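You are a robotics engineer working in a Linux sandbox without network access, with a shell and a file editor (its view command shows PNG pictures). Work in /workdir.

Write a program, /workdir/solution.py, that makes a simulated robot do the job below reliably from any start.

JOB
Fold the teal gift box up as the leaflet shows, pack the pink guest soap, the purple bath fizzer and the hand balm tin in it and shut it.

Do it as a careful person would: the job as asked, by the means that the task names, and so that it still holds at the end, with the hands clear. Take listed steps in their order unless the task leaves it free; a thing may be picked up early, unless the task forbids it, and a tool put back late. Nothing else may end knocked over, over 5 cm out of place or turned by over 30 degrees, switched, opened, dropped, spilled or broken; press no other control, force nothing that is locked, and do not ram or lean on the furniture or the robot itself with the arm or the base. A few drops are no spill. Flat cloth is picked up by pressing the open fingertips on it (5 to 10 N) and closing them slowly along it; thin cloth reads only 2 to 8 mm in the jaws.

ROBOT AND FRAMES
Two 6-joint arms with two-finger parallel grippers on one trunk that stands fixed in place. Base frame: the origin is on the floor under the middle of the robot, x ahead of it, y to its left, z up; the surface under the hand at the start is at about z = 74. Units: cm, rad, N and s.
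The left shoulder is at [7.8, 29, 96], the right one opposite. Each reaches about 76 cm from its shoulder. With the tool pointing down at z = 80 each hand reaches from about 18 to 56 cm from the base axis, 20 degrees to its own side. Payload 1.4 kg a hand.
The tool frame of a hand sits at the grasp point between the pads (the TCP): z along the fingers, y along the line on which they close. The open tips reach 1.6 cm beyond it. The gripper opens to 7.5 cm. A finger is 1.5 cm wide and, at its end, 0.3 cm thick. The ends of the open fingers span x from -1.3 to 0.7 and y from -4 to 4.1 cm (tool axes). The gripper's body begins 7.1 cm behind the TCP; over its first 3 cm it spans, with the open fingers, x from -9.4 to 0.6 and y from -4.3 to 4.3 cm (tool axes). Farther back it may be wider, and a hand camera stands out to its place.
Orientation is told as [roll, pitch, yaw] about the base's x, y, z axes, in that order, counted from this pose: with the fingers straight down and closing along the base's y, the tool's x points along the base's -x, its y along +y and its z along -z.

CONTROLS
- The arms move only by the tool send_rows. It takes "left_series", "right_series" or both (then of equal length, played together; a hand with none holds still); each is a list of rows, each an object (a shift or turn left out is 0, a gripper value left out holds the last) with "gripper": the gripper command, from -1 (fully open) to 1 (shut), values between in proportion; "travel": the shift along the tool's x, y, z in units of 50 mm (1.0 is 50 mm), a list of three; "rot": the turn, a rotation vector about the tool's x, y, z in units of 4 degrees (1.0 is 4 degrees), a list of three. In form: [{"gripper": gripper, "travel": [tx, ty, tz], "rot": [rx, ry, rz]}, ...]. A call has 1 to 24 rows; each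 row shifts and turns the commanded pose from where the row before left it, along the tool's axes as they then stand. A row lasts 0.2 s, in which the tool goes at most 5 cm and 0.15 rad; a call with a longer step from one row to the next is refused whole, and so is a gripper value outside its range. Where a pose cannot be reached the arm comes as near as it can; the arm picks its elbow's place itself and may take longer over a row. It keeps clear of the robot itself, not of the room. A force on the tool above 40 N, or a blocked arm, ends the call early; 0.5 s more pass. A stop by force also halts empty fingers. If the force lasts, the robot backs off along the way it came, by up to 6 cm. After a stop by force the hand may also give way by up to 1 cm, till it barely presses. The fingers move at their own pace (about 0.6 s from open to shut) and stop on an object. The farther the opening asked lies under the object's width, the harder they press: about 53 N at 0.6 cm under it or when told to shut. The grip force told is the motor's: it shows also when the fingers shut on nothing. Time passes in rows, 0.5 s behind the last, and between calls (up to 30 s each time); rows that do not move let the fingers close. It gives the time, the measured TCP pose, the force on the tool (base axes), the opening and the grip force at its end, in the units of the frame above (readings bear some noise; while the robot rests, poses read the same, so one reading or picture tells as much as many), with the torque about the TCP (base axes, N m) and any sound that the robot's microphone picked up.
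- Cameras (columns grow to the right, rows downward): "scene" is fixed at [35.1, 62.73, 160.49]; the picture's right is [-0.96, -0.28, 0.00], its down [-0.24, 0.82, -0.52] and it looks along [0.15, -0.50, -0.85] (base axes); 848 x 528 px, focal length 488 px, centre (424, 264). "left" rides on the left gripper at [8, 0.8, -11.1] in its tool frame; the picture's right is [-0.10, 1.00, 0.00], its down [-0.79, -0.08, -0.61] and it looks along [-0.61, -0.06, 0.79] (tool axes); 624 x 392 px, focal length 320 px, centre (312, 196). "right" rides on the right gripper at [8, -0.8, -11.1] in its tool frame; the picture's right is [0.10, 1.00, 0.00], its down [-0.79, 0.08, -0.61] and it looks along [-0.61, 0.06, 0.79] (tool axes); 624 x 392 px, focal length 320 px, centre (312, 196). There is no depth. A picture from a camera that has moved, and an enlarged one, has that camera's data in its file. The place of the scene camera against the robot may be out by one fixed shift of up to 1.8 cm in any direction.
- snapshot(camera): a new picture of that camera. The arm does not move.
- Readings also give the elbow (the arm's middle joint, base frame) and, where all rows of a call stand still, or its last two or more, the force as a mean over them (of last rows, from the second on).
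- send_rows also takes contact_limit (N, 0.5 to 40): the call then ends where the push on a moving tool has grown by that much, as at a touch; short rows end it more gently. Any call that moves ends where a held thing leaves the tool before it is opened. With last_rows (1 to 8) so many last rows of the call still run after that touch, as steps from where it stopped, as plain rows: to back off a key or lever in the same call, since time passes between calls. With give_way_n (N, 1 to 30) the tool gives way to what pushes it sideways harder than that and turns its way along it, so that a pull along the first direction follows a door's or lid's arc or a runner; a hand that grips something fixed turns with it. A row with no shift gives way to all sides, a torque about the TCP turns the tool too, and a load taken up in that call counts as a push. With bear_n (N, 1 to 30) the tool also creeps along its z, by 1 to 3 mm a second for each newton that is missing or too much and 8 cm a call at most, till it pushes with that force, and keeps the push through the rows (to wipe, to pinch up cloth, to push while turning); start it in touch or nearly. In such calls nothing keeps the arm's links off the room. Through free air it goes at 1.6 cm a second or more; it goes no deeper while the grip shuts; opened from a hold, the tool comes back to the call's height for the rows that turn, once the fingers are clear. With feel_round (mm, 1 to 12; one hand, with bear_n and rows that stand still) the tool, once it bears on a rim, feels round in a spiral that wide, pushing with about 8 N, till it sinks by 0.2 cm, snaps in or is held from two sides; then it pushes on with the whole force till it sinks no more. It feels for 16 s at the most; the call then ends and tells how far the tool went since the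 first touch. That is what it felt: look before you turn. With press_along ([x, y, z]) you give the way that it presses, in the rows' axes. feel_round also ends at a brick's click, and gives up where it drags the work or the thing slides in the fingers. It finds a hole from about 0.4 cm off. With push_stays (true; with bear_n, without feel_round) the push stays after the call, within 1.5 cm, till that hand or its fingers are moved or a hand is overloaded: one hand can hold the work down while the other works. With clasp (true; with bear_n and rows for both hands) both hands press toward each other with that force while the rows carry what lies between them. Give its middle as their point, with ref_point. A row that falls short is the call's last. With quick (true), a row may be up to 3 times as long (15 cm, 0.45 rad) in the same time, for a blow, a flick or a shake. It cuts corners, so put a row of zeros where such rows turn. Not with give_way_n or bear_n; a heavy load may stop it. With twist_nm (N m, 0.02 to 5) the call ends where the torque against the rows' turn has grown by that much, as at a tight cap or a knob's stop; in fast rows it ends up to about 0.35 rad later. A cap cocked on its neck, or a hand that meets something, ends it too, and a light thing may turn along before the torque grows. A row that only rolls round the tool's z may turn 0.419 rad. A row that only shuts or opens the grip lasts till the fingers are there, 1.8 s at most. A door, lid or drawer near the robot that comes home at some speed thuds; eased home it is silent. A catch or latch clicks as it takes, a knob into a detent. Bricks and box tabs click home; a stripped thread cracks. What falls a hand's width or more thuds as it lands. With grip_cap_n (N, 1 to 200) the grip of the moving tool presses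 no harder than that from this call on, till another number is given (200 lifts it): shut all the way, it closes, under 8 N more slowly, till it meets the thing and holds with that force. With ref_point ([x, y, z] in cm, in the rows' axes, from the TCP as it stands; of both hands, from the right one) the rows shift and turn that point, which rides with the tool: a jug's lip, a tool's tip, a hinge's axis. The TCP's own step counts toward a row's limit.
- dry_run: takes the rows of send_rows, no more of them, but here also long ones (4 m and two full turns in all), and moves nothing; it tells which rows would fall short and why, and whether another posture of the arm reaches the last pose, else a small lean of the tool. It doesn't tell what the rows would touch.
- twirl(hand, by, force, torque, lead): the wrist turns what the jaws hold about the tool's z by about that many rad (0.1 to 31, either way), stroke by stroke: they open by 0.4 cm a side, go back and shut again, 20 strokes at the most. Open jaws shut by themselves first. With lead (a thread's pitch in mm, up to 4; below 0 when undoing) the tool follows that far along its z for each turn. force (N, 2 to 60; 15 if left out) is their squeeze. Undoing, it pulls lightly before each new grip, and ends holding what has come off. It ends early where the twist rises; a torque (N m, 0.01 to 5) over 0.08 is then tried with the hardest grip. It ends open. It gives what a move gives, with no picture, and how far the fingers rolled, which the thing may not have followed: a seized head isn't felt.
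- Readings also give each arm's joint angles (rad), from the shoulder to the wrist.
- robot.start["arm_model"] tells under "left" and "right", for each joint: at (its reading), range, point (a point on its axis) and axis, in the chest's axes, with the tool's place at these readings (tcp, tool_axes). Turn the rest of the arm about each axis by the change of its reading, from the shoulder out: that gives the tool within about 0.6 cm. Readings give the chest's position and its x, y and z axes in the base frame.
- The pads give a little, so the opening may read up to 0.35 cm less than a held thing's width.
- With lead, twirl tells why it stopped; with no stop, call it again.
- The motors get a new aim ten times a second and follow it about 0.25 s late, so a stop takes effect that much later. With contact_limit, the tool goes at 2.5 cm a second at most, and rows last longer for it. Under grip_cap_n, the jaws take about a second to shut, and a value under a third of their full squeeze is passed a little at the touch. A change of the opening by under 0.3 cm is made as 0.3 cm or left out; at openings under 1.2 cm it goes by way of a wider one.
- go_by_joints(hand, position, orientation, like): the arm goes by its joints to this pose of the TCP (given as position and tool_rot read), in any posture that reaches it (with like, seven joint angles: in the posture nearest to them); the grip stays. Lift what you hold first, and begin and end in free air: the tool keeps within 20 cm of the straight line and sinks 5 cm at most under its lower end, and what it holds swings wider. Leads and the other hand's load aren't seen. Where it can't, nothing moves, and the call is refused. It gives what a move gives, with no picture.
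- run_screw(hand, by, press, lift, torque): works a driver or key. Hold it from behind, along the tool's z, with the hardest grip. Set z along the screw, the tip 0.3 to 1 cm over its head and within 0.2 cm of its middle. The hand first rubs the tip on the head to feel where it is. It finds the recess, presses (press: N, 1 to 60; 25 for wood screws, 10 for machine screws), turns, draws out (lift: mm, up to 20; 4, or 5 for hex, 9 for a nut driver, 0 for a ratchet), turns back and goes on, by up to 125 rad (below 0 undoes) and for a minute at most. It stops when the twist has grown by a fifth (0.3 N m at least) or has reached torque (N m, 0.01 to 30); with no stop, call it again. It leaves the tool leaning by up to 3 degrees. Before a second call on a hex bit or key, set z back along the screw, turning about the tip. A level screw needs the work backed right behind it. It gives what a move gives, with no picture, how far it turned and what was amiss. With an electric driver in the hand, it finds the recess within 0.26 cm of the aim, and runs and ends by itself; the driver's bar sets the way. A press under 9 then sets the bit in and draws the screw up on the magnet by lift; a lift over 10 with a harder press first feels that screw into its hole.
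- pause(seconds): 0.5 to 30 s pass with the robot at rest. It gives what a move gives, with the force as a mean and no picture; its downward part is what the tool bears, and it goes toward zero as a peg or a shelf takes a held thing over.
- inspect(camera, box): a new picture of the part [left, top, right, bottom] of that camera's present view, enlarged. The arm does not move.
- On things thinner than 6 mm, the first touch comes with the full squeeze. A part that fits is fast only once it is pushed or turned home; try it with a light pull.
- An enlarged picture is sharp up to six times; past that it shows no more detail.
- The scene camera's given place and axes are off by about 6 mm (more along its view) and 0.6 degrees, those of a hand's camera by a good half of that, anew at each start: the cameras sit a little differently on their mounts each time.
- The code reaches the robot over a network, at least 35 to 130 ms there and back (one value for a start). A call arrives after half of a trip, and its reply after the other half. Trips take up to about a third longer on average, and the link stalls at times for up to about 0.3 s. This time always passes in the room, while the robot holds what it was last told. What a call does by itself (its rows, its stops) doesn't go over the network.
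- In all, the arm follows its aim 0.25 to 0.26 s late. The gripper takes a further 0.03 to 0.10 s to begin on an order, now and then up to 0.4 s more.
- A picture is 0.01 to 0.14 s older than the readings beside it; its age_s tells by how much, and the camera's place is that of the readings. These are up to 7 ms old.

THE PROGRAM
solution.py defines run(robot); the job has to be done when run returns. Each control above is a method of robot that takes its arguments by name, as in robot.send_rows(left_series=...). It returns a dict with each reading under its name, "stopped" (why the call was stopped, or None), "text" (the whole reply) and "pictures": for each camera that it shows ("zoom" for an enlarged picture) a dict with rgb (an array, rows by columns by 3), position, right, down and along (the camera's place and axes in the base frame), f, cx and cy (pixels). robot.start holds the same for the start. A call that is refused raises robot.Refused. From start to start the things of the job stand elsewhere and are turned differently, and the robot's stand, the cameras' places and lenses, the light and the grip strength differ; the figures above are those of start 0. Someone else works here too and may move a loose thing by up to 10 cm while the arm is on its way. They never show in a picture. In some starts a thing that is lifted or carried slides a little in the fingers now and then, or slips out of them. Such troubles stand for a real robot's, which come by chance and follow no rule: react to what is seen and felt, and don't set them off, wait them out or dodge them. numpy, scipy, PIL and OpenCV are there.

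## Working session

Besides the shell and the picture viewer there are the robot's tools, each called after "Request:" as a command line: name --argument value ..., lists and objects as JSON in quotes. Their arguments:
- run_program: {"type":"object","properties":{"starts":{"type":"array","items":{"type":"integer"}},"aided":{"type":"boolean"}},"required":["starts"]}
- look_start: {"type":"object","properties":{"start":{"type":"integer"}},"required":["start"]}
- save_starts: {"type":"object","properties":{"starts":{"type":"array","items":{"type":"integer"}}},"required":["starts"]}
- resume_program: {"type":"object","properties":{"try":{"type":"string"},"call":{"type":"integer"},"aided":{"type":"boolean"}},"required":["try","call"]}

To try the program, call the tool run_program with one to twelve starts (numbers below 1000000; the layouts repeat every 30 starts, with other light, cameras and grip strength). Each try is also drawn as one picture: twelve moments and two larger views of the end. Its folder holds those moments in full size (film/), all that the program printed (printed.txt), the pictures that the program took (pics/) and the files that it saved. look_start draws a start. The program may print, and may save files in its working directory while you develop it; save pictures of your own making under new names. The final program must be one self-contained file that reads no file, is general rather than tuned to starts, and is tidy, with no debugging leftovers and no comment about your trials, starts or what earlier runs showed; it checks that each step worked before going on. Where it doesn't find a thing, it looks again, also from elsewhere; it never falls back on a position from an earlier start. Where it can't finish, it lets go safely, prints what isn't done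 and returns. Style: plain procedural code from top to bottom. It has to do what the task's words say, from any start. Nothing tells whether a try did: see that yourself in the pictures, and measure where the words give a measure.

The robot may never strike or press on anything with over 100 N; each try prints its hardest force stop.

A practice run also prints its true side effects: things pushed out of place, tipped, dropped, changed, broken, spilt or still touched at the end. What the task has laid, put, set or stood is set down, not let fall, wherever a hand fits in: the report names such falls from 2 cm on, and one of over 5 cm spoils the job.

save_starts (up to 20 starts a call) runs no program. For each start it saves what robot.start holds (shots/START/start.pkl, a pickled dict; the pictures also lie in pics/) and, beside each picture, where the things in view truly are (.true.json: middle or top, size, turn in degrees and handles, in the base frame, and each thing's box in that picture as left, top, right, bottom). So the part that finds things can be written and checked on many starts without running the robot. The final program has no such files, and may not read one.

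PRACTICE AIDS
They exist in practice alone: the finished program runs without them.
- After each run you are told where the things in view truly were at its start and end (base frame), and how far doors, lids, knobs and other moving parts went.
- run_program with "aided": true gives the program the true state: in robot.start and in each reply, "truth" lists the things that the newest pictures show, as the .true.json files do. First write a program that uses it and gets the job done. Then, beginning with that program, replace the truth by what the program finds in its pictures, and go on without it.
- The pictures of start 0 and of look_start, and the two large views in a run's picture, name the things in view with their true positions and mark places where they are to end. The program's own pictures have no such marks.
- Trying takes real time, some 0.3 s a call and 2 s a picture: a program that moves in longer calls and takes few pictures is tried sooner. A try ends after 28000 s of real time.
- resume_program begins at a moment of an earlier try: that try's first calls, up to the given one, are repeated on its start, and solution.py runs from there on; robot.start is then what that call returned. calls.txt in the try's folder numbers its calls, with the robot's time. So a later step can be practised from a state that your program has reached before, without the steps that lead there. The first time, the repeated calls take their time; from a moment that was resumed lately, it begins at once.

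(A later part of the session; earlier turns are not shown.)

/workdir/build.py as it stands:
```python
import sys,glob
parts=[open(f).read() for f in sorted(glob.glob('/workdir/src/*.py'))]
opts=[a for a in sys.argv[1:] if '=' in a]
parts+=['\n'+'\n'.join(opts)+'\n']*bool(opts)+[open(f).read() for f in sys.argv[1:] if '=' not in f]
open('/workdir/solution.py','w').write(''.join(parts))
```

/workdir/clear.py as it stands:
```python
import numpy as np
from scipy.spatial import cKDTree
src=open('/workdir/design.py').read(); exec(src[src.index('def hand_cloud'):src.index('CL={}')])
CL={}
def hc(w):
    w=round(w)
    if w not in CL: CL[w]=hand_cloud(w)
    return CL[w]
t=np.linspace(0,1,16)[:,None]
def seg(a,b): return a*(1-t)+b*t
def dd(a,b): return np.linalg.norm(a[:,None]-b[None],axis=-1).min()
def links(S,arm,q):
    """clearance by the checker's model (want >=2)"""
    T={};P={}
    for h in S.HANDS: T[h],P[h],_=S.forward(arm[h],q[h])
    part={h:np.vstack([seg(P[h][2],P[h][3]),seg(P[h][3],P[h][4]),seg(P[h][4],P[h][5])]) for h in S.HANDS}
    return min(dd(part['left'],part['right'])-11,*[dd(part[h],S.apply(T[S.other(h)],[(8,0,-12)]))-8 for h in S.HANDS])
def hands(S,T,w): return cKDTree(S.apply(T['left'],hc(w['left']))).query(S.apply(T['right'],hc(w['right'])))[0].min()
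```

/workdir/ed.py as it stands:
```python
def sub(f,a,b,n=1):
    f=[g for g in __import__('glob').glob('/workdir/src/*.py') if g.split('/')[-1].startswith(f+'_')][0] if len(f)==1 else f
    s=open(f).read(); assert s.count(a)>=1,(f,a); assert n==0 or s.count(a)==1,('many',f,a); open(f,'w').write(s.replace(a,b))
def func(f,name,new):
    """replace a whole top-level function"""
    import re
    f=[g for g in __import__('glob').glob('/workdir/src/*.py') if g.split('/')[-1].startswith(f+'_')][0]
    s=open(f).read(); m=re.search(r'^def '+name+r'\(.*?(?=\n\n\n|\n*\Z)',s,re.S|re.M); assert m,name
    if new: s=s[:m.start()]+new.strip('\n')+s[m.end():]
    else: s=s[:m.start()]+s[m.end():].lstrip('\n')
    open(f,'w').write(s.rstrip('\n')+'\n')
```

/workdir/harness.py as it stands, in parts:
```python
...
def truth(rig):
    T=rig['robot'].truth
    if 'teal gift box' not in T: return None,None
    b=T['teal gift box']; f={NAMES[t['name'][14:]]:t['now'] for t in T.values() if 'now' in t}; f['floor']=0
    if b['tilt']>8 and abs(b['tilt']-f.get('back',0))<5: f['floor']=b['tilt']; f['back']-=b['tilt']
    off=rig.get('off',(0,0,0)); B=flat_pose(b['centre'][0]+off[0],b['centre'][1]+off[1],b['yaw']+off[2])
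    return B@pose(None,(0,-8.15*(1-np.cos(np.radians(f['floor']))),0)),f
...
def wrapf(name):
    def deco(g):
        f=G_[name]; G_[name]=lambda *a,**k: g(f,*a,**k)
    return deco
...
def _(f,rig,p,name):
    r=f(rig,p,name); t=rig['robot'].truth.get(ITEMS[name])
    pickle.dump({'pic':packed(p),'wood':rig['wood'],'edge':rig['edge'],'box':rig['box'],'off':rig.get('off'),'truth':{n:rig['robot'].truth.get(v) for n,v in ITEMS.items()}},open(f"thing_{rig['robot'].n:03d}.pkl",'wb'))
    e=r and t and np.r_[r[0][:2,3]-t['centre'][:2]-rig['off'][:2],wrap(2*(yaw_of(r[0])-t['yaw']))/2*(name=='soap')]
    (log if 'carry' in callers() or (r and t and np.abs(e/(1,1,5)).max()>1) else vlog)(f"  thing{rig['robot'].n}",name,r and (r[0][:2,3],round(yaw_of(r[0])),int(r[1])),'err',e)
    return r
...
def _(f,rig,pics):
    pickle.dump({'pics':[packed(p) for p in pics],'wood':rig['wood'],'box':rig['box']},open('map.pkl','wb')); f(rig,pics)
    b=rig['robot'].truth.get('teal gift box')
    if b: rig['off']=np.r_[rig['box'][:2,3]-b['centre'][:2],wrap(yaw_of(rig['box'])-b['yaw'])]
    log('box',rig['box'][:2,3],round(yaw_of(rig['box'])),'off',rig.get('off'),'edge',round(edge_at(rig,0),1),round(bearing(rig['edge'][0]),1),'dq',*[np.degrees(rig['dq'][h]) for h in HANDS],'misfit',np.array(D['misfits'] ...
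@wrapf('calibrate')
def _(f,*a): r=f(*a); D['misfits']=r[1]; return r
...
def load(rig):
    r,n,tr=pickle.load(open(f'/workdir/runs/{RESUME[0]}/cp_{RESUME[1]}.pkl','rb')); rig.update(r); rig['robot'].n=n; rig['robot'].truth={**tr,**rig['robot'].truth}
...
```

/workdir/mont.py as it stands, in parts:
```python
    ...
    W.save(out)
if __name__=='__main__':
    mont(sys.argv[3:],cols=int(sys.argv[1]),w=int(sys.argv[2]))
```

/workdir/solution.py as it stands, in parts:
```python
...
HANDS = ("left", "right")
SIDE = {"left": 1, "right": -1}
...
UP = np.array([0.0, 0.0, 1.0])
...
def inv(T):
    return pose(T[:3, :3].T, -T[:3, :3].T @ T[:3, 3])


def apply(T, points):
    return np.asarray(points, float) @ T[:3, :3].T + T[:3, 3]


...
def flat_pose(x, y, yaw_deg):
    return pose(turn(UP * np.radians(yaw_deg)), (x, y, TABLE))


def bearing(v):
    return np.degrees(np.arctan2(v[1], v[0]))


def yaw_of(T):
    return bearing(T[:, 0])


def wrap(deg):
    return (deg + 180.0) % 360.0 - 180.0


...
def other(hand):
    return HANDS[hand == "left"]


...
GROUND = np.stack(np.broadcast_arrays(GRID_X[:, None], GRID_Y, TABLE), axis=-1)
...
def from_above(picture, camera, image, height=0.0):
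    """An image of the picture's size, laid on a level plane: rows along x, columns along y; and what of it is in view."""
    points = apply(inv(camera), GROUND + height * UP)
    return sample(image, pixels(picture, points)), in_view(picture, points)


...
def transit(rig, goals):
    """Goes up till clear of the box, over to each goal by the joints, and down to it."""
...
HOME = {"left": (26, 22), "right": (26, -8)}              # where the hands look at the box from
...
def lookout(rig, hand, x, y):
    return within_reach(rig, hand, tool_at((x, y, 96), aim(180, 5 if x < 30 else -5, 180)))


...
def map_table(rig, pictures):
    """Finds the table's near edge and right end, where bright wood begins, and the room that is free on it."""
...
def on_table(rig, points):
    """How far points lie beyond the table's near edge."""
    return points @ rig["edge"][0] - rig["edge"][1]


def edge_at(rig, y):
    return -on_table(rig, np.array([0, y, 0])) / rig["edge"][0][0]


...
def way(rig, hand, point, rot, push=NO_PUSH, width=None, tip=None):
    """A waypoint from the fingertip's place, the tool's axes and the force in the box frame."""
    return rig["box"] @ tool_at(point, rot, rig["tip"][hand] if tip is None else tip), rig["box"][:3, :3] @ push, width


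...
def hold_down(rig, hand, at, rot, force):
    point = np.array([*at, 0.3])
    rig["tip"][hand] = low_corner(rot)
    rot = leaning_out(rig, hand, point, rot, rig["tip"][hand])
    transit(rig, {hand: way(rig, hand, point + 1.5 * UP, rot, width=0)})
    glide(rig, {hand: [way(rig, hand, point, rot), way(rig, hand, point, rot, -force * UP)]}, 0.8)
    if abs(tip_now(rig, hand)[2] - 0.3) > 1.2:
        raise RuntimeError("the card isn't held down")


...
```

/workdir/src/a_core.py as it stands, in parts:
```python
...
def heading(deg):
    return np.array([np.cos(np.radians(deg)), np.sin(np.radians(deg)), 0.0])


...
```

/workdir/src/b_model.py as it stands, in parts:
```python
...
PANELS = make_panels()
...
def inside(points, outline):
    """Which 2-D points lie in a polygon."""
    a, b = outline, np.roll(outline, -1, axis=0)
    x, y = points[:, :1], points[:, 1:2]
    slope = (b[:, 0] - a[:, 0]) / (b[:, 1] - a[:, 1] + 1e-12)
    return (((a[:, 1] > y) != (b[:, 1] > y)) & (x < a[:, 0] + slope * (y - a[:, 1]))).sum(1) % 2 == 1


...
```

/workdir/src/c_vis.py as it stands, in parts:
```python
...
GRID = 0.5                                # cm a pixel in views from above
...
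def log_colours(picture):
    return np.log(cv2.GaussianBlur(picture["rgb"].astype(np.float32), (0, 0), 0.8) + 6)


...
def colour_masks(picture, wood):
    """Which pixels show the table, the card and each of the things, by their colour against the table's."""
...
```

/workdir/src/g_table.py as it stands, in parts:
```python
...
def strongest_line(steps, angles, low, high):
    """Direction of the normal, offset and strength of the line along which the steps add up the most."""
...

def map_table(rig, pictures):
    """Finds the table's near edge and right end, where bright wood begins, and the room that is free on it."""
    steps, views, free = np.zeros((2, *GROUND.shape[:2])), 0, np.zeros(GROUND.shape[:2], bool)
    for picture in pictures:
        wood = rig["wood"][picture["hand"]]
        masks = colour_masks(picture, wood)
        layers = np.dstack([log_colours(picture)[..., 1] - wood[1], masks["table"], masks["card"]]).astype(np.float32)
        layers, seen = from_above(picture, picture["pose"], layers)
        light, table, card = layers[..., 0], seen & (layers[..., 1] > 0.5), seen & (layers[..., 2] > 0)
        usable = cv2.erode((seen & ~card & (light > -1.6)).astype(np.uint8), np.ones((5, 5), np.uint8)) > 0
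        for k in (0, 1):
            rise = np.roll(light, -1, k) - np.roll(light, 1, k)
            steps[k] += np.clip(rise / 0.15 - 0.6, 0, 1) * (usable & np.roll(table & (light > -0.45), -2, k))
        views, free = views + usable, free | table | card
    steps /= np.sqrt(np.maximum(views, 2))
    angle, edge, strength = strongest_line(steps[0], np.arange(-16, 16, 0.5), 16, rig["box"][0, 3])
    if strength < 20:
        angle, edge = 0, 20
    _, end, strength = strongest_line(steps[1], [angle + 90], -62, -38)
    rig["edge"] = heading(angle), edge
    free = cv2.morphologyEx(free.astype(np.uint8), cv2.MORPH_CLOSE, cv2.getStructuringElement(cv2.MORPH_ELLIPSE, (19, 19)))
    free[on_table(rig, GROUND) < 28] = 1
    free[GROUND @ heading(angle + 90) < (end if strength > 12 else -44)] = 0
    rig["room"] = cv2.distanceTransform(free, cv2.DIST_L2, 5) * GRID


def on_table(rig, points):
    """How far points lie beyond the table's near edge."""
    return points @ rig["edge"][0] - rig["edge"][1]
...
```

View /workdir/runs/059_start18/film.png

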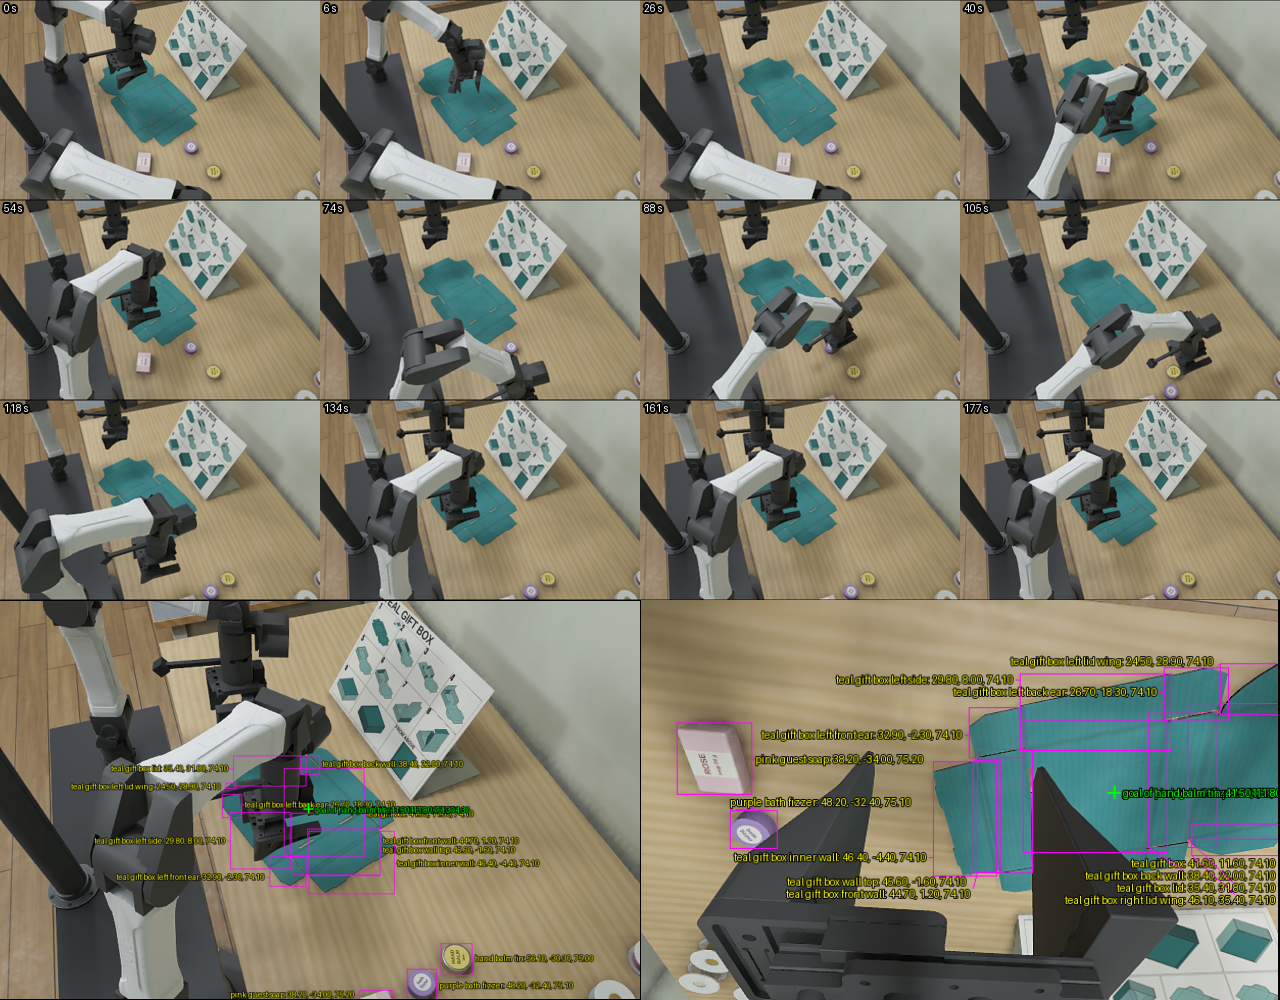

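```bash
cd /workdir && python3 - <<'P'
from ed import *
sub('i','''    transit(rig, {hand: way(rig, hand, point + 1.5 * UP, rot, width=0)})
''','''    transit(rig, {hand: way(rig, hand, point + 1.5 * UP, rot, width=0),
                  other(hand): lookout(rig, other(hand), 28, HOME[other(hand)][1] - 14 * SIDE[hand])})
''')
sub('clear.py','seg(P[h][4],P[h][5])])','seg(P[h][4],P[h][5]),seg(P[h][5],S.apply(T[h],(-4.4,0,-8)))])')
sub('harness.py','''    off=rig.get('off',(0,0,0)); B=flat_pose(b['centre'][0]+off[0],b['centre'][1]+off[1],b['yaw']+off[2])''','''    B=rig.get('W',np.eye(4))@flat_pose(*b['centre'][:2],b['yaw'])''')
sub('harness.py','''r[0][:2,3]-t['centre'][:2]-rig['off'][:2],wrap(2*(yaw_of(r[0])-t['yaw']))''','''r[0][:2,3]-apply(rig['W'],t['centre'])[:2],wrap(2*(yaw_of(r[0])-t['yaw']-rig['off'][2]))''')
sub('harness.py','''wrap(yaw_of(rig['box'])-b['yaw'])]
''','''wrap(yaw_of(rig['box'])-b['yaw'])]; rig['W']=rig['box']@inv(flat_pose(*b['centre'][:2],b['yaw']))
''')
P
cat > vm.py <<'P'
import pickle,numpy as np,os,sys,cv2
sys.path.insert(0,'/workdir'); os.makedirs('/tmp/t',exist_ok=True); os.chdir('/tmp/t')
import solution as S
from solution import *
print=S._print
def unp(p): return dict(p,rgb=cv2.imdecode(p['jpg'],1))
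class R: truth={}
def loadmap(run):
    d=pickle.load(open(f'/workdir/runs/{run}/map.pkl','rb')); return {'wood':d['wood'],'box':d['box'],'robot':R,'dq':{h:np.zeros(6) for h in HANDS}},[unp(p) for p in d['pics']]
if __name__=='__main__':
    out=[]; S.D['misfits']=[0]
    for run in sys.argv[1:]:
        rig,pics=loadmap(run); S.map_table(rig,pics); L=[]
        for p in pics:
            im,seen=from_above(p,p['pose'],p['rgb'].astype(np.float32)); im[~seen|(im.max(-1)<60)]=np.nan; L.append(im)
        M=np.nan_to_num(np.nanmedian(L,0)).astype(np.uint8); M=cv2.resize(M,None,fx=2,fy=2)
        e=cv2.resize(np.abs(on_table(rig,GROUND)).astype(np.float32),None,fx=2,fy=2)<.15; M[e]=(255,0,0)
        cv2.drawContours(M,cv2.findContours(cv2.resize((rig['room']>0).astype(np.uint8),None,fx=2,fy=2),cv2.RETR_LIST,cv2.CHAIN_APPROX_NONE)[0],-1,(0,0,255))
        out.append(M[::-1,::-1]); print(run,edge_at(rig,0),bearing(rig['edge'][0]))
    while len(out)%2: out.append(out[0]*0)
    cv2.imwrite('/workdir/a.png',np.vstack([np.hstack(out[i:i+2]) for i in range(0,len(out),2)])[...,::-1])
P
python3 build.py harness.py; python3 vm.py 059_start0 059_start18 2>&1 | grep -v Warn
```

```text
  M=np.nan_to_num(np.nanmedian(L,0)).astype(np.uint8); M=cv2.resize(M,None,fx=2,fy=2)
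059_start0 25.829624110932755 4.5
059_start18 21.853822865385684 13.5
```

View /workdir/a.png

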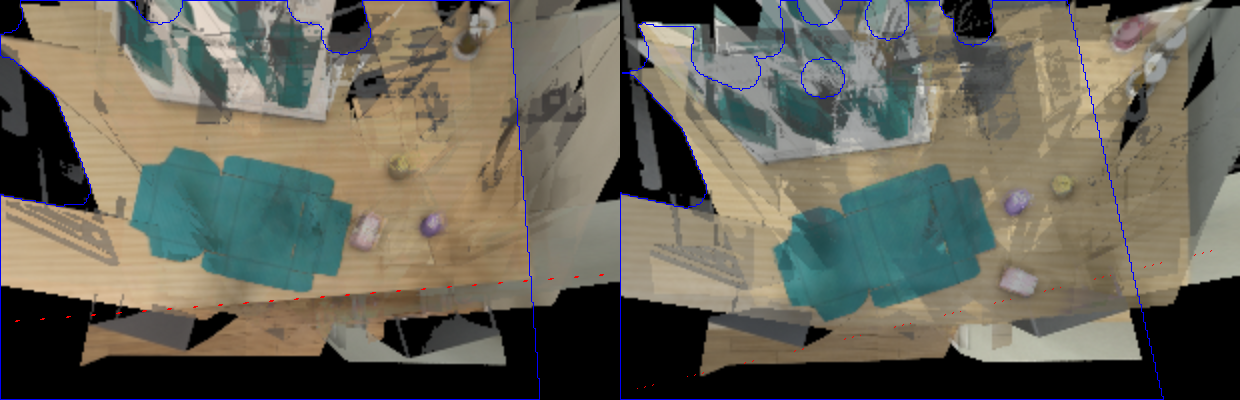

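```bash
cd /workdir && cat > t.py <<'P'
from vm import *
rows=[]
for run in ('059_start0','059_start18'):
    rig,pics=loadmap(run)
    rows.append(np.hstack([pics[k]['rgb'] for k in (6,13,15)]))
    n=run.split('start')[1]; st=pickle.load(open(f'/workdir/shots/{n}/start.pkl','rb'))
    rows.append(np.hstack([pics[2]['rgb'],pics[9]['rgb'],cv2.resize(st['pictures']['scene']['rgb'],(624,392))]))
cv2.imwrite('/workdir/a.png',cv2.resize(np.vstack(rows),None,fx=.75,fy=.75,interpolation=cv2.INTER_AREA)[...,::-1])
P
python3 t.py
```

```text
(no output)
```

View /workdir/a.png

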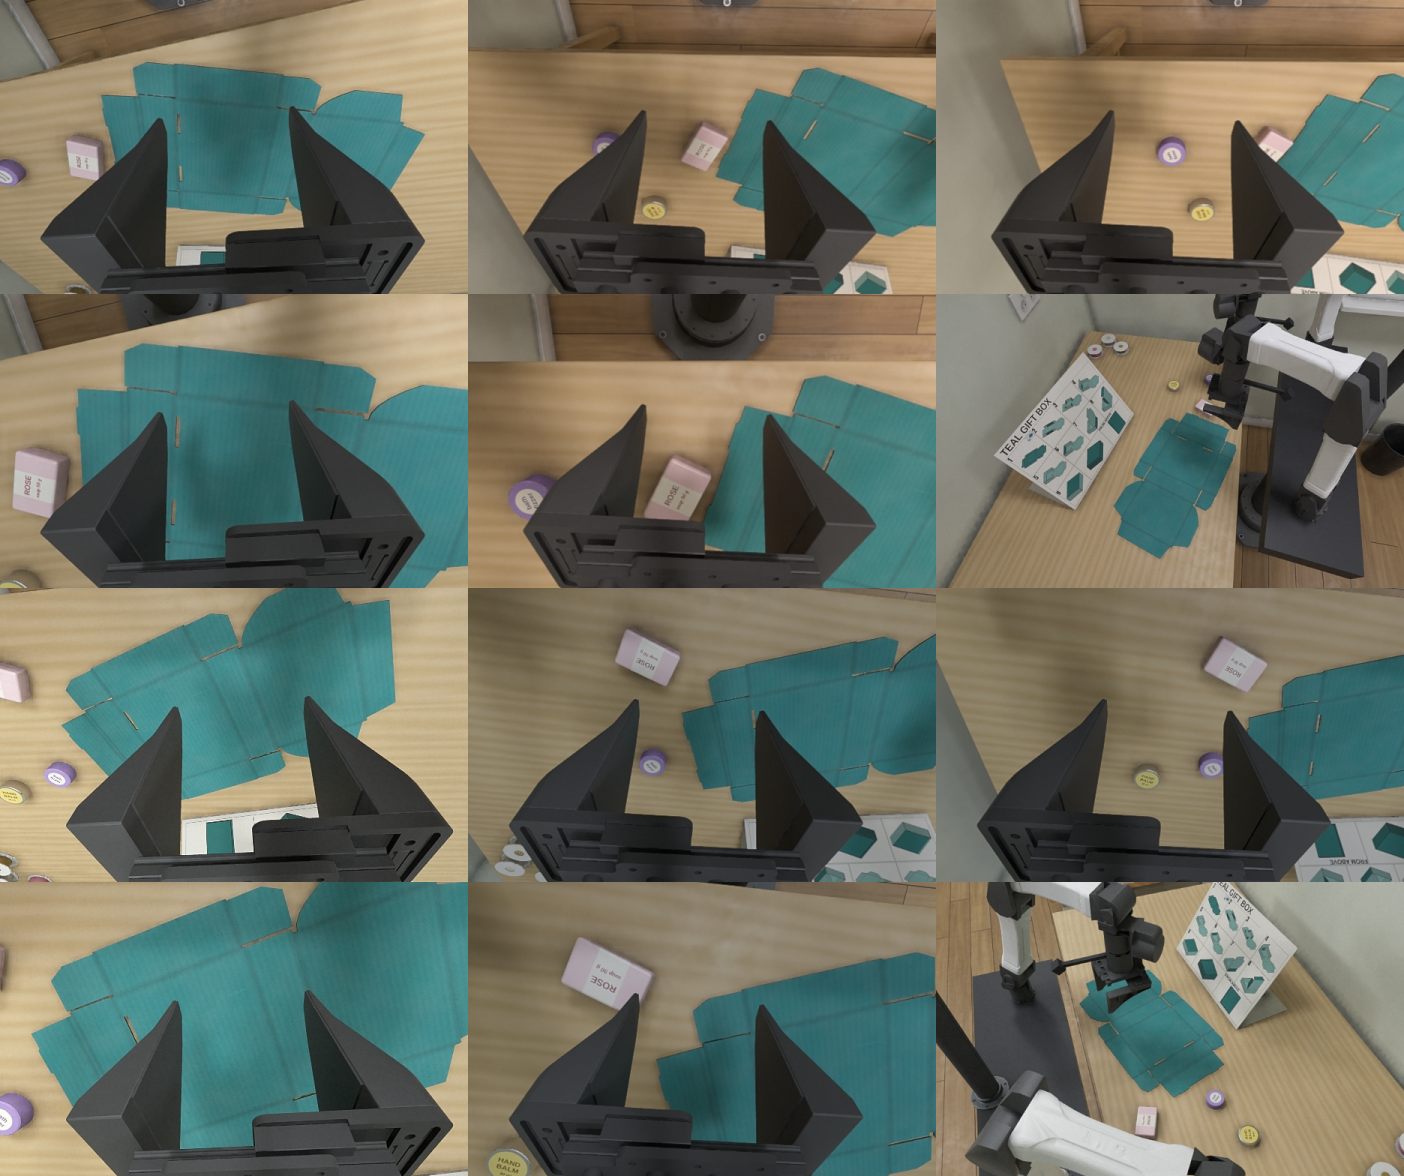

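```bash
cd /workdir && python3 - <<'P'
from ed import *
func('g','map_table','''
def map_table(rig, pictures):
    """Finds the table's near edge and right end, where bright wood begins, and the room that is free on it."""
    steps, views = np.zeros((2, *GROUND.shape[:2])), 0
    local = apply(inv(rig["box"]), GROUND).reshape(-1, 3)
    free = np.any([inside(local, panel["outline"]) for panel in PANELS.values()], axis=0).reshape(GROUND.shape[:2]).astype(np.uint8)
    for picture in pictures:
        wood = rig["wood"][picture["hand"]]
        masks = colour_masks(picture, wood)
        layers = np.dstack([log_colours(picture)[..., 1] - wood[1], masks["table"], masks["card"]]).astype(np.float32)
        layers, seen = from_above(picture, picture["pose"], layers)
        light, table, card = layers[..., 0], seen & (layers[..., 1] > 0.5), seen & (layers[..., 2] > 0)
        usable = cv2.erode((seen & ~card & (light > -1.6)).astype(np.uint8), np.ones((5, 5), np.uint8)) > 0
        for k in (0, 1):
            rise = np.roll(light, -1, k) - np.roll(light, 1, k)
            steps[k] += np.clip(rise / 0.15 - 0.6, -0.6, 1) * (usable & np.roll(table & (light > -0.45), -2, k))
        views, free = views + usable, free | cv2.morphologyEx(table.astype(np.uint8), cv2.MORPH_OPEN, np.ones((5, 5), np.uint8))
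    steps /= np.sqrt(np.maximum(views, 2))
    angle, edge, strength = strongest_line(steps[0], np.arange(-14, 14, 0.5), 16, rig["box"][0, 3])
    if strength < 20:
        angle, edge = 0, 20
    _, end, strength = strongest_line(steps[1], [angle + 90], -62, -38)
    rig["edge"] = heading(angle), edge
    free = cv2.morphologyEx(free, cv2.MORPH_CLOSE, cv2.getStructuringElement(cv2.MORPH_ELLIPSE, (19, 19)))
    free[on_table(rig, GROUND) < 28] = 1
    free[GROUND @ heading(angle + 90) < (end if strength > 12 else -44)] = 0
    rig["room"] = cv2.distanceTransform(free, cv2.DIST_L2, 5) * GRID
''')
s=open('harness.py').read().replace("@wrapf('calibrate')","@wrapf('strongest_line')\ndef _(f,*a): r=f(*a); D.setdefault('lines',[]).append(np.array(r)); return r\n@wrapf('calibrate')").replace("len(D['misfits']))","len(D['misfits']),*D['lines'][-2:])"); open('harness.py','w').write(s)
sub('vm.py',"bearing(rig['edge'][0]))","bearing(rig['edge'][0]),*S.D['lines'][-2:])")
P
python3 build.py harness.py; python3 vm.py 059_start0 059_start18 2>&1 | grep start; ./mockall.sh 1 8 18 12
```

```text
059_start0 25.829624110932755 4.5 [  4.5  25.8 145.1] [ 94.5 -50.2  17. ]
059_start18 20.0 0.0 [-1.  18.2 -4.5] [ 90.  -57.2  26.1]
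1: The box is folded, packed and shut. 3 pushes 4 strokes sim 850.
8: The box is folded, packed and shut. 13 pushes 13 strokes sim 958.
18: The box is folded, packed and shut. 0 pushes 0 strokes sim 754.
12: The box is folded, packed and shut. 2 pushes 2 strokes sim 784.
2.3 links fold_side:16<carry_out:7 1 1:-0.1
2.3 links fold_side:17<carry_out:7 1 1:0.6
2.3 short fold_side:16<carry_out:7 1 1:0.9
2.4 links fold_side:16<carry_out:7 3 8:0.0 18:0.1 12:-0.1
2.4 links fold_side:17<carry_out:7 3 8:0.7 18:0.8 12:0.6
2.4 short fold_side:16<carry_out:7 2 18:0.7 12:0.7
5.2 miss right break_crease:6<carry_out:7 2 1:2.3 8:0.9
```

View /workdir/a.png

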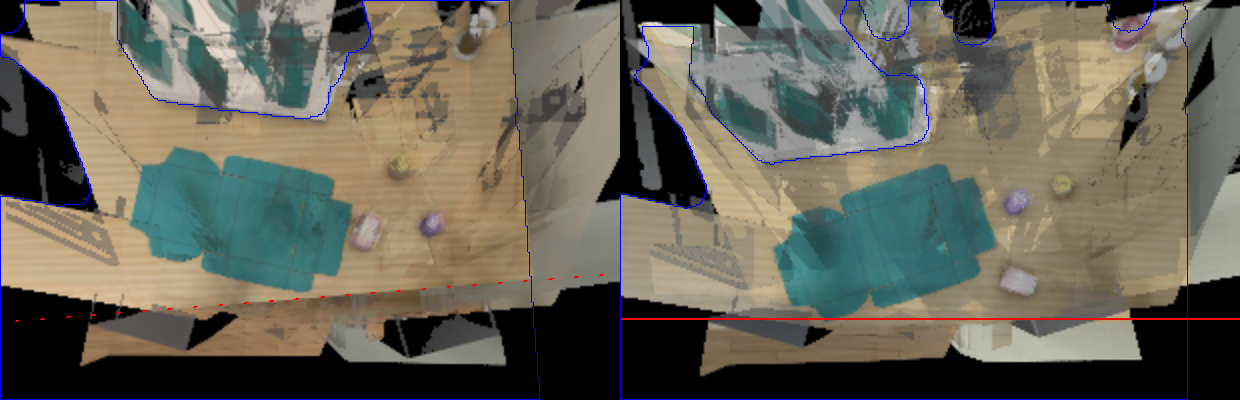

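```bash
cd /workdir && python3 build.py OVERRIDE=1 harness.py
```

```text
(no output)
```

Request:
run_program --starts '[30,18,3,7]' --aided true

```text
start 30: the program ran to its end; ended at 679 s after 324 calls; force stops 0; side effects: none; picture: runs/060_start30/film.png
truly, at the start (base frame, cm): teal gift box middle [43.5, 18.0, 74.1], turned -11.0 degrees; pink guest soap middle [41.5, -5.8, 75.2], turned 159.0 degrees; teal gift box inside top [43.5, 18.2, 74.3], turned -11.0 degrees; purple bath fizzer middle [43.3, -21.9, 75.1], turned -155.0 degrees; hand balm tin middle [57.3, -14.0, 75.0], turned -154.0 degrees; teal gift box left front ear middle [29.3, 9.9, 74.1], turned to -0.0 degrees (shut 90.0, open 0.0); teal gift box left side middle [31.4, 20.4, 74.1], turned to 0.0 degrees (shut 90.0, open 0.0); teal gift box front wall middle [41.4, 7.4, 74.1], turned to -0.0 degrees (shut 90.0, open 0.0); teal gift box wall top middle [40.8, 4.5, 74.1], turned to -0.0 degrees (shut 90.0, open 0.0); teal gift box inner wall middle [40.2, 1.6, 74.1], turned to -0.0 degrees (shut 90.0, open 0.0); teal gift box left back ear middle [33.6, 31.0, 74.1], turned to 0.0 degrees (shut 90.0, open 0.0); teal gift box back wall middle [45.6, 28.6, 74.1], turned to -0.0 degrees (shut 90.0, open 0.0); teal gift box right front ear middle [53.5, 5.0, 74.1], turned to -0.0 degrees (shut 90.0, open 0.0); teal gift box right side middle [55.6, 15.6, 74.1], turned to 0.0 degrees (shut 90.0, open 0.0); teal gift box left lid wing middle [36.7, 41.3, 74.1], turned to 0.0 degrees (shut 90.0, open 0.0); teal gift box right back ear middle [57.7, 26.1, 74.1], turned to 0.0 degrees (shut 90.0, open 0.0)
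truly, at the end (base frame, cm): teal gift box middle [40.3, -3.5, 74.2], turned -8.0 degrees; pink guest soap middle [46.9, -33.0, 75.2], turned -179.0 degrees; teal gift box inside top [40.3, -3.3, 74.3], turned -8.0 degrees; purple bath fizzer middle [36.7, -33.2, 75.1], turned -161.0 degrees; hand balm tin middle [56.2, -31.0, 75.0], turned -163.0 degrees; teal gift box inner wall middle [38.8, -14.6, 81.5], turned to 26.0 degrees (shut 90.0, open 0.0); teal gift box left front ear middle [32.2, -10.7, 77.1], turned to 81.9 degrees (shut 90.0, open 0.0); teal gift box left side middle [30.4, -2.1, 76.8], turned to 83.2 degrees (shut 90.0, open 0.0); teal gift box wall top middle [38.7, -14.9, 78.6], turned to 23.3 degrees (shut 90.0, open 0.0); teal gift box left lid wing middle [32.1, 19.3, 74.2], turned to 1.2 degrees (shut 90.0, open 0.0); teal gift box front wall middle [39.0, -13.2, 76.2], turned to 51.1 degrees (shut 90.0, open 0.0); teal gift box left back ear middle [34.4, 5.7, 77.1], turned to 82.0 degrees (shut 90.0, open 0.0); teal gift box right front ear middle [46.3, -12.7, 77.2], turned to 80.6 degrees (shut 90.0, open 0.0); teal gift box lid middle [43.2, 17.5, 74.1], turned to 0.0 degrees (shut 90.0, open 0.0); teal gift box lid flap middle [44.6, 27.2, 74.2], turned to 0.7 degrees (shut 90.0, open 0.0); teal gift box back wall middle [41.8, 7.3, 74.2], turned to -0.0 degrees (shut 90.0, open 0.0)
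truly, parts that move: teal gift box left front ear turns from 90 (shut) to 0 (open) degrees: -0 at the start, -74.8 to 143.6 on the way, 81.9 at the end; teal gift box left side turns from 90 (shut) to 0 (open) degrees: 0 at the start, 0 to 160.5 on the way, 83.2 at the end; teal gift box front wall turns from 90 (shut) to 0 (open) degrees: -0 at the start, -1.4 to 91.4 on the way, 51.1 at the end; teal gift box wall top turns from 90 (shut) to 0 (open) degrees: -0 at the start, -0.1 to 56.6 on the way, 23.3 at the end; teal gift box inner wall turns from 90 (shut) to 0 (open) degrees: -0 at the start, -0 to 104.3 on the way, 26 at the end; teal gift box left back ear turns from 90 (shut) to 0 (open) degrees: 0 at the start, -74.8 to 158.8 on the way, 82 at the end; teal gift box back wall turns from 90 (shut) to 0 (open) degrees: -0 at the start, -1.9 to 1.6 on the way, -0 at the end; teal gift box right front ear turns from 90 (shut) to 0 (open) degrees: -0 at the start, -77.9 to 125.3 on the way, 80.6 at the end
Trouble with the front wall: stopped in row 6 (right hand): the held thing left the tool; the commanded pose is now the measured one.
Trouble with the front wall: stopped in row 4 (right hand): the held thing left the tool; the commanded pose is now the measured one.
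Trouble with the front wall: front at 48 degrees, top at 24 degrees, inner at 22 degrees.
Trouble with the front wall: front at 48 degrees, top at 23 degrees, inner at 26 degrees.
Stopped, since the front wall didn't work. Not done: the front wall, the lid's creases, packing, shutting the box.

start 18: the program ran to its end; ended at 85 s after 52 calls; force stops 0; side effects: none; picture: runs/060_start18/film.png
truly, at the start (base frame, cm): teal gift box middle [41.6, 11.6, 74.1], turned 17.0 degrees; pink guest soap middle [29.4, -14.4, 75.2], turned -113.0 degrees; teal gift box inside top [41.5, 11.8, 74.3], turned 17.0 degrees; purple bath fizzer middle [48.6, -14.2, 75.1], turned 37.0 degrees; hand balm tin middle [52.4, -26.2, 75.0], turned 71.0 degrees; teal gift box left side middle [29.8, 8.0, 74.1], turned to 0.0 degrees (shut 90.0, open 0.0); teal gift box left front ear middle [32.9, -2.3, 74.1], turned to -0.0 degrees (shut 90.0, open 0.0); teal gift box left back ear middle [26.7, 18.3, 74.1], turned to 0.0 degrees (shut 90.0, open 0.0); teal gift box front wall middle [44.7, 1.2, 74.1], turned to -0.0 degrees (shut 90.0, open 0.0); teal gift box back wall middle [38.4, 22.0, 74.1], turned to -0.0 degrees (shut 90.0, open 0.0); teal gift box wall top middle [45.6, -1.6, 74.1], turned to -0.0 degrees (shut 90.0, open 0.0); teal gift box left lid wing middle [24.5, 28.9, 74.1], turned to 0.0 degrees (shut 90.0, open 0.0); teal gift box inner wall middle [46.4, -4.4, 74.1], turned to -0.0 degrees (shut 90.0, open 0.0); teal gift box lid middle [35.4, 31.8, 74.1], turned to 0.0 degrees (shut 90.0, open 0.0); teal gift box right side middle [53.3, 15.2, 74.1], turned to 0.0 degrees (shut 90.0, open 0.0); teal gift box right front ear middle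 [56.5, 4.9, 74.1], turned to -0.0 degrees (shut 90.0, open 0.0)
truly, at the end (base frame, cm): teal gift box middle [41.6, 11.6, 74.1], turned 17.0 degrees; pink guest soap middle [24.6, -9.1, 75.2], turned -112.0 degrees; teal gift box inside top [41.5, 11.8, 74.3], turned 17.0 degrees; purple bath fizzer middle [48.6, -14.2, 75.1], turned 37.0 degrees; hand balm tin middle [52.4, -26.2, 75.0], turned 71.0 degrees; teal gift box lid middle [35.4, 31.8, 74.1], turned to 0.0 degrees (shut 90.0, open 0.0); teal gift box lid flap middle [32.5, 41.2, 74.1], turned to 0.0 degrees (shut 90.0, open 0.0); teal gift box left lid wing middle [24.5, 28.9, 74.1], turned to 0.0 degrees (shut 90.0, open 0.0); teal gift box left front ear middle [32.9, -2.3, 74.1], turned to -0.0 degrees (shut 90.0, open 0.0); teal gift box back wall middle [38.4, 22.0, 74.1], turned to -0.0 degrees (shut 90.0, open 0.0); teal gift box right lid wing middle [46.1, 35.4, 74.1], turned to 0.0 degrees (shut 90.0, open 0.0); teal gift box left back ear middle [26.7, 18.3, 74.1], turned to 0.0 degrees (shut 90.0, open 0.0); teal gift box left side middle [29.8, 8.0, 74.1], turned to 0.0 degrees (shut 90.0, open 0.0); teal gift box right back ear middle [50.2, 25.5, 74.1], turned to 0.0 degrees (shut 90.0, open 0.0); teal gift box wall top middle [45.6, -1.6, 74.1], turned to -0.0 degrees (shut 90.0, open 0.0); teal gift box inner wall middle [46.4, -4.4, 74.1], turned to -0.0 degrees (shut 90.0, open 0.0)
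truly, parts that move: teal gift box left side turns from 90 (shut) to 0 (open) degrees: 0 at the start, 0 to 0 on the way, 0 at the end; teal gift box left front ear turns from 90 (shut) to 0 (open) degrees: -0 at the start, -0 to -0 on the way, -0 at the end; teal gift box left back ear turns from 90 (shut) to 0 (open) degrees: 0 at the start, 0 to 0 on the way, 0 at the end; teal gift box front wall turns from 90 (shut) to 0 (open) degrees: -0 at the start, -0 to -0 on the way, -0 at the end; teal gift box back wall turns from 90 (shut) to 0 (open) degrees: -0 at the start, -0 to -0 on the way, -0 at the end; teal gift box wall top turns from 90 (shut) to 0 (open) degrees: -0 at the start, -0 to -0 on the way, -0 at the end; teal gift box left lid wing turns from 90 (shut) to 0 (open) degrees: 0 at the start, 0 to 0 on the way, 0 at the end; teal gift box inner wall turns from 90 (shut) to 0 (open) degrees: -0 at the start, -0 to -0 on the way, -0 at the end
Trouble with the soap: the soap can't be reached.
Trouble with the soap: the soap can't be reached.
Trouble with the soap: the soap can't be reached.
Trouble with the soap: the soap can't be reached.
Trouble with the soap: the soap can't be reached.
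Trouble with the soap: the soap can't be reached.
Stopped, since the soap didn't get to its place. Not done: making room, the side walls, the ears, the front wall, the lid's creases, packing, shutting the box.

start 3: the program ran to its end; ended at 78 s after 45 calls; force stops 0; side effects: none; picture: runs/060_start3/film.png
truly, at the start (base frame, cm): teal gift box middle [48.8, 18.4, 74.1], turned 22.0 degrees; pink guest soap middle [57.4, -26.8, 75.2], turned -153.0 degrees; teal gift box inside top [48.7, 18.6, 74.3], turned 22.0 degrees; purple bath fizzer middle [56.6, -13.9, 75.1], turned 150.0 degrees; hand balm tin middle [66.9, -18.8, 75.0], turned 170.0 degrees; teal gift box left side middle [37.4, 13.8, 74.1], turned to 0.0 degrees (shut 90.0, open 0.0); teal gift box left back ear middle [33.4, 23.8, 74.1], turned to 0.0 degrees (shut 90.0, open 0.0); teal gift box left front ear middle [41.4, 3.9, 74.1], turned to -0.0 degrees (shut 90.0, open 0.0); teal gift box back wall middle [44.8, 28.5, 74.1], turned to -0.0 degrees (shut 90.0, open 0.0); teal gift box front wall middle [52.8, 8.4, 74.1], turned to -0.0 degrees (shut 90.0, open 0.0); teal gift box left lid wing middle [30.4, 34.2, 74.1], turned to 0.0 degrees (shut 90.0, open 0.0); teal gift box wall top middle [54.0, 5.6, 74.1], turned to -0.0 degrees (shut 90.0, open 0.0); teal gift box inner wall middle [55.0, 2.9, 74.1], turned to -0.0 degrees (shut 90.0, open 0.0); teal gift box lid middle [40.9, 38.0, 74.1], turned to -0.0 degrees (shut 90.0, open 0.0); teal gift box right side middle [60.2, 23.0, 74.1], turned to 0.0 degrees (shut 90.0, open 0.0); teal gift box right back ear middle [56.2, 33.0, 74.1], turned to 0.0 degrees (shut 90.0, open 0.0)
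truly, at the end (base frame, cm): teal gift box middle [48.8, 18.4, 74.1], turned 22.0 degrees; pink guest soap middle [57.4, -26.8, 75.2], turned -153.0 degrees; teal gift box inside top [48.7, 18.6, 74.3], turned 22.0 degrees; purple bath fizzer middle [56.6, -13.9, 75.1], turned 150.0 degrees; hand balm tin middle [66.9, -18.8, 75.0], turned 170.0 degrees; teal gift box left lid wing middle [30.4, 34.2, 74.1], turned to 0.0 degrees (shut 90.0, open 0.0); teal gift box left back ear middle [33.4, 23.8, 74.1], turned to 0.0 degrees (shut 90.0, open 0.0); teal gift box lid middle [40.9, 38.0, 74.1], turned to -0.0 degrees (shut 90.0, open 0.0); teal gift box lid flap middle [37.3, 47.2, 74.1], turned to 0.0 degrees (shut 90.0, open 0.0); teal gift box back wall middle [44.8, 28.5, 74.1], turned to -0.0 degrees (shut 90.0, open 0.0); teal gift box left side middle [37.4, 13.8, 74.1], turned to 0.0 degrees (shut 90.0, open 0.0); teal gift box right lid wing middle [51.3, 42.5, 74.1], turned to 0.0 degrees (shut 90.0, open 0.0); teal gift box right back ear middle [56.2, 33.0, 74.1], turned to 0.0 degrees (shut 90.0, open 0.0); teal gift box left front ear middle [41.4, 3.9, 74.1], turned to -0.0 degrees (shut 90.0, open 0.0); teal gift box right side middle [60.2, 23.0, 74.1], turned to 0.0 degrees (shut 90.0, open 0.0); teal gift box front wall middle [52.8, 8.4, 74.1], turned to -0.0 degrees (shut 90.0, open 0.0)
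truly, parts that move: teal gift box left side turns from 90 (shut) to 0 (open) degrees: 0 at the start, 0 to 0 on the way, 0 at the end; teal gift box left back ear turns from 90 (shut) to 0 (open) degrees: 0 at the start, 0 to 0 on the way, 0 at the end; teal gift box left front ear turns from 90 (shut) to 0 (open) degrees: -0 at the start, -0 to -0 on the way, -0 at the end; teal gift box back wall turns from 90 (shut) to 0 (open) degrees: -0 at the start, -0 to -0 on the way, -0 at the end; teal gift box front wall turns from 90 (shut) to 0 (open) degrees: -0 at the start, -0 to -0 on the way, -0 at the end; teal gift box left lid wing turns from 90 (shut) to 0 (open) degrees: 0 at the start, 0 to 0 on the way, 0 at the end; teal gift box wall top turns from 90 (shut) to 0 (open) degrees: -0 at the start, -0 to -0 on the way, -0 at the end; teal gift box inner wall turns from 90 (shut) to 0 (open) degrees: -0 at the start, -0 to -0 on the way, -0 at the end
Stopped, since not found: fizzer. Not done: making room, the side walls, the ears, the front wall, the lid's creases, packing, shutting the box.

start 7: the program ran to its end; ended at 764 s after 357 calls; force stops 0; side effects: none; picture: runs/060_start7/film.png
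truly, at the start (base frame, cm): teal gift box middle [38.5, 31.3, 74.1], turned -35.0 degrees; pink guest soap middle [36.0, -3.5, 75.2], turned 18.0 degrees; teal gift box inside top [38.6, 31.4, 74.3], turned -35.0 degrees; purple bath fizzer middle [45.2, 2.2, 75.1], turned 44.0 degrees; hand balm tin middle [54.6, -18.2, 75.0], turned 67.0 degrees; teal gift box front wall middle [32.2, 22.5, 74.1], turned to -0.0 degrees (shut 90.0, open 0.0); teal gift box wall top middle [30.5, 20.0, 74.1], turned to -0.0 degrees (shut 90.0, open 0.0); teal gift box inner wall middle [28.8, 17.6, 74.1], turned to -0.0 degrees (shut 90.0, open 0.0); teal gift box left front ear middle [22.2, 29.6, 74.1], turned to -0.0 degrees (shut 90.0, open 0.0); teal gift box left side middle [28.4, 38.4, 74.1], turned to 0.0 degrees (shut 90.0, open 0.0); teal gift box right front ear middle [42.3, 15.4, 74.1], turned to -0.0 degrees (shut 90.0, open 0.0); teal gift box right side middle [48.5, 24.2, 74.1], turned to 0.0 degrees (shut 90.0, open 0.0); teal gift box back wall middle [44.7, 40.1, 74.1], turned to -0.0 degrees (shut 90.0, open 0.0); teal gift box left back ear middle [34.7, 47.2, 74.1], turned to 0.0 degrees (shut 90.0, open 0.0); teal gift box right back ear middle [54.7, 32.9, 74.1], turned to 0.0 degrees (shut 90.0, open 0.0); teal gift box lid middle [50.7, 48.5, 74.1], turned to 0.0 degrees (shut 90.0, open 0.0)
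truly, at the end (base frame, cm): teal gift box middle [38.8, -6.8, 74.2], turned -9.0 degrees; pink guest soap middle [37.4, -37.1, 75.2], turned 1.0 degrees; teal gift box inside top [38.8, -6.6, 74.3], turned -9.0 degrees; purple bath fizzer middle [55.1, -36.5, 75.1], turned 25.0 degrees; hand balm tin middle [47.2, -36.8, 75.0], turned 32.0 degrees; teal gift box left side middle [29.1, -5.3, 76.8], turned to 86.7 degrees (shut 90.0, open 0.0); teal gift box left front ear middle [30.8, -13.9, 77.0], turned to 82.3 degrees (shut 90.0, open 0.0); teal gift box inner wall middle [37.1, -18.2, 80.5], turned to 49.6 degrees (shut 90.0, open 0.0); teal gift box left back ear middle [33.2, 2.4, 77.0], turned to 82.6 degrees (shut 90.0, open 0.0); teal gift box left lid wing middle [30.9, 16.1, 74.2], turned to 1.2 degrees (shut 90.0, open 0.0); teal gift box wall top middle [37.0, -19.1, 77.8], turned to 24.7 degrees (shut 90.0, open 0.0); teal gift box front wall middle [37.3, -16.9, 75.8], turned to 39.0 degrees (shut 90.0, open 0.0); teal gift box right front ear middle [44.4, -16.0, 77.0], turned to 81.3 degrees (shut 90.0, open 0.0); teal gift box lid flap middle [43.5, 23.8, 74.2], turned to 0.1 degrees (shut 90.0, open 0.0); teal gift box back wall middle [40.4, 3.9, 74.2], turned to -0.0 degrees (shut 90.0, open 0.0); teal gift box lid middle [42.0, 14.1, 74.1], turned to 0.0 degrees (shut 90.0, open 0.0)
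truly, parts that move: teal gift box front wall turns from 90 (shut) to 0 (open) degrees: -0 at the start, -1.7 to 91.4 on the way, 39 at the end; teal gift box wall top turns from 90 (shut) to 0 (open) degrees: -0 at the start, -0 to 56.2 on the way, 24.7 at the end; teal gift box inner wall turns from 90 (shut) to 0 (open) degrees: -0 at the start, -0 to 99.5 on the way, 49.6 at the end; teal gift box left front ear turns from 90 (shut) to 0 (open) degrees: -0 at the start, -78.8 to 147.2 on the way, 82.3 at the end; teal gift box left side turns from 90 (shut) to 0 (open) degrees: 0 at the start, 0 to 161.4 on the way, 86.7 at the end; teal gift box right front ear turns from 90 (shut) to 0 (open) degrees: -0 at the start, -78.2 to 121.9 on the way, 81.3 at the end; teal gift box right side turns from 90 (shut) to 0 (open) degrees: 0 at the start, 0 to 161.2 on the way, 85.9 at the end; teal gift box back wall turns from 90 (shut) to 0 (open) degrees: -0 at the start, -1.5 to 1.6 on the way, -0 at the end
Trouble with the tin: stopped in row 6 (right hand): the held thing left the tool; the commanded pose is now the measured one.
Trouble with a side wall: side- at 27 degrees.
Trouble with a side wall: side- at 32 degrees.
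Trouble with the front wall: the inner wall didn't come down.
Trouble with the front wall: the inner wall didn't come down.
Trouble with the front wall: stopped in row 5 (right hand): the held thing left the tool; the commanded pose is now the measured one.
Trouble with the front wall: the inner wall didn't come down.
Stopped, since the front wall didn't work. Not done: the front wall, the lid's creases, packing, shutting the box.
```

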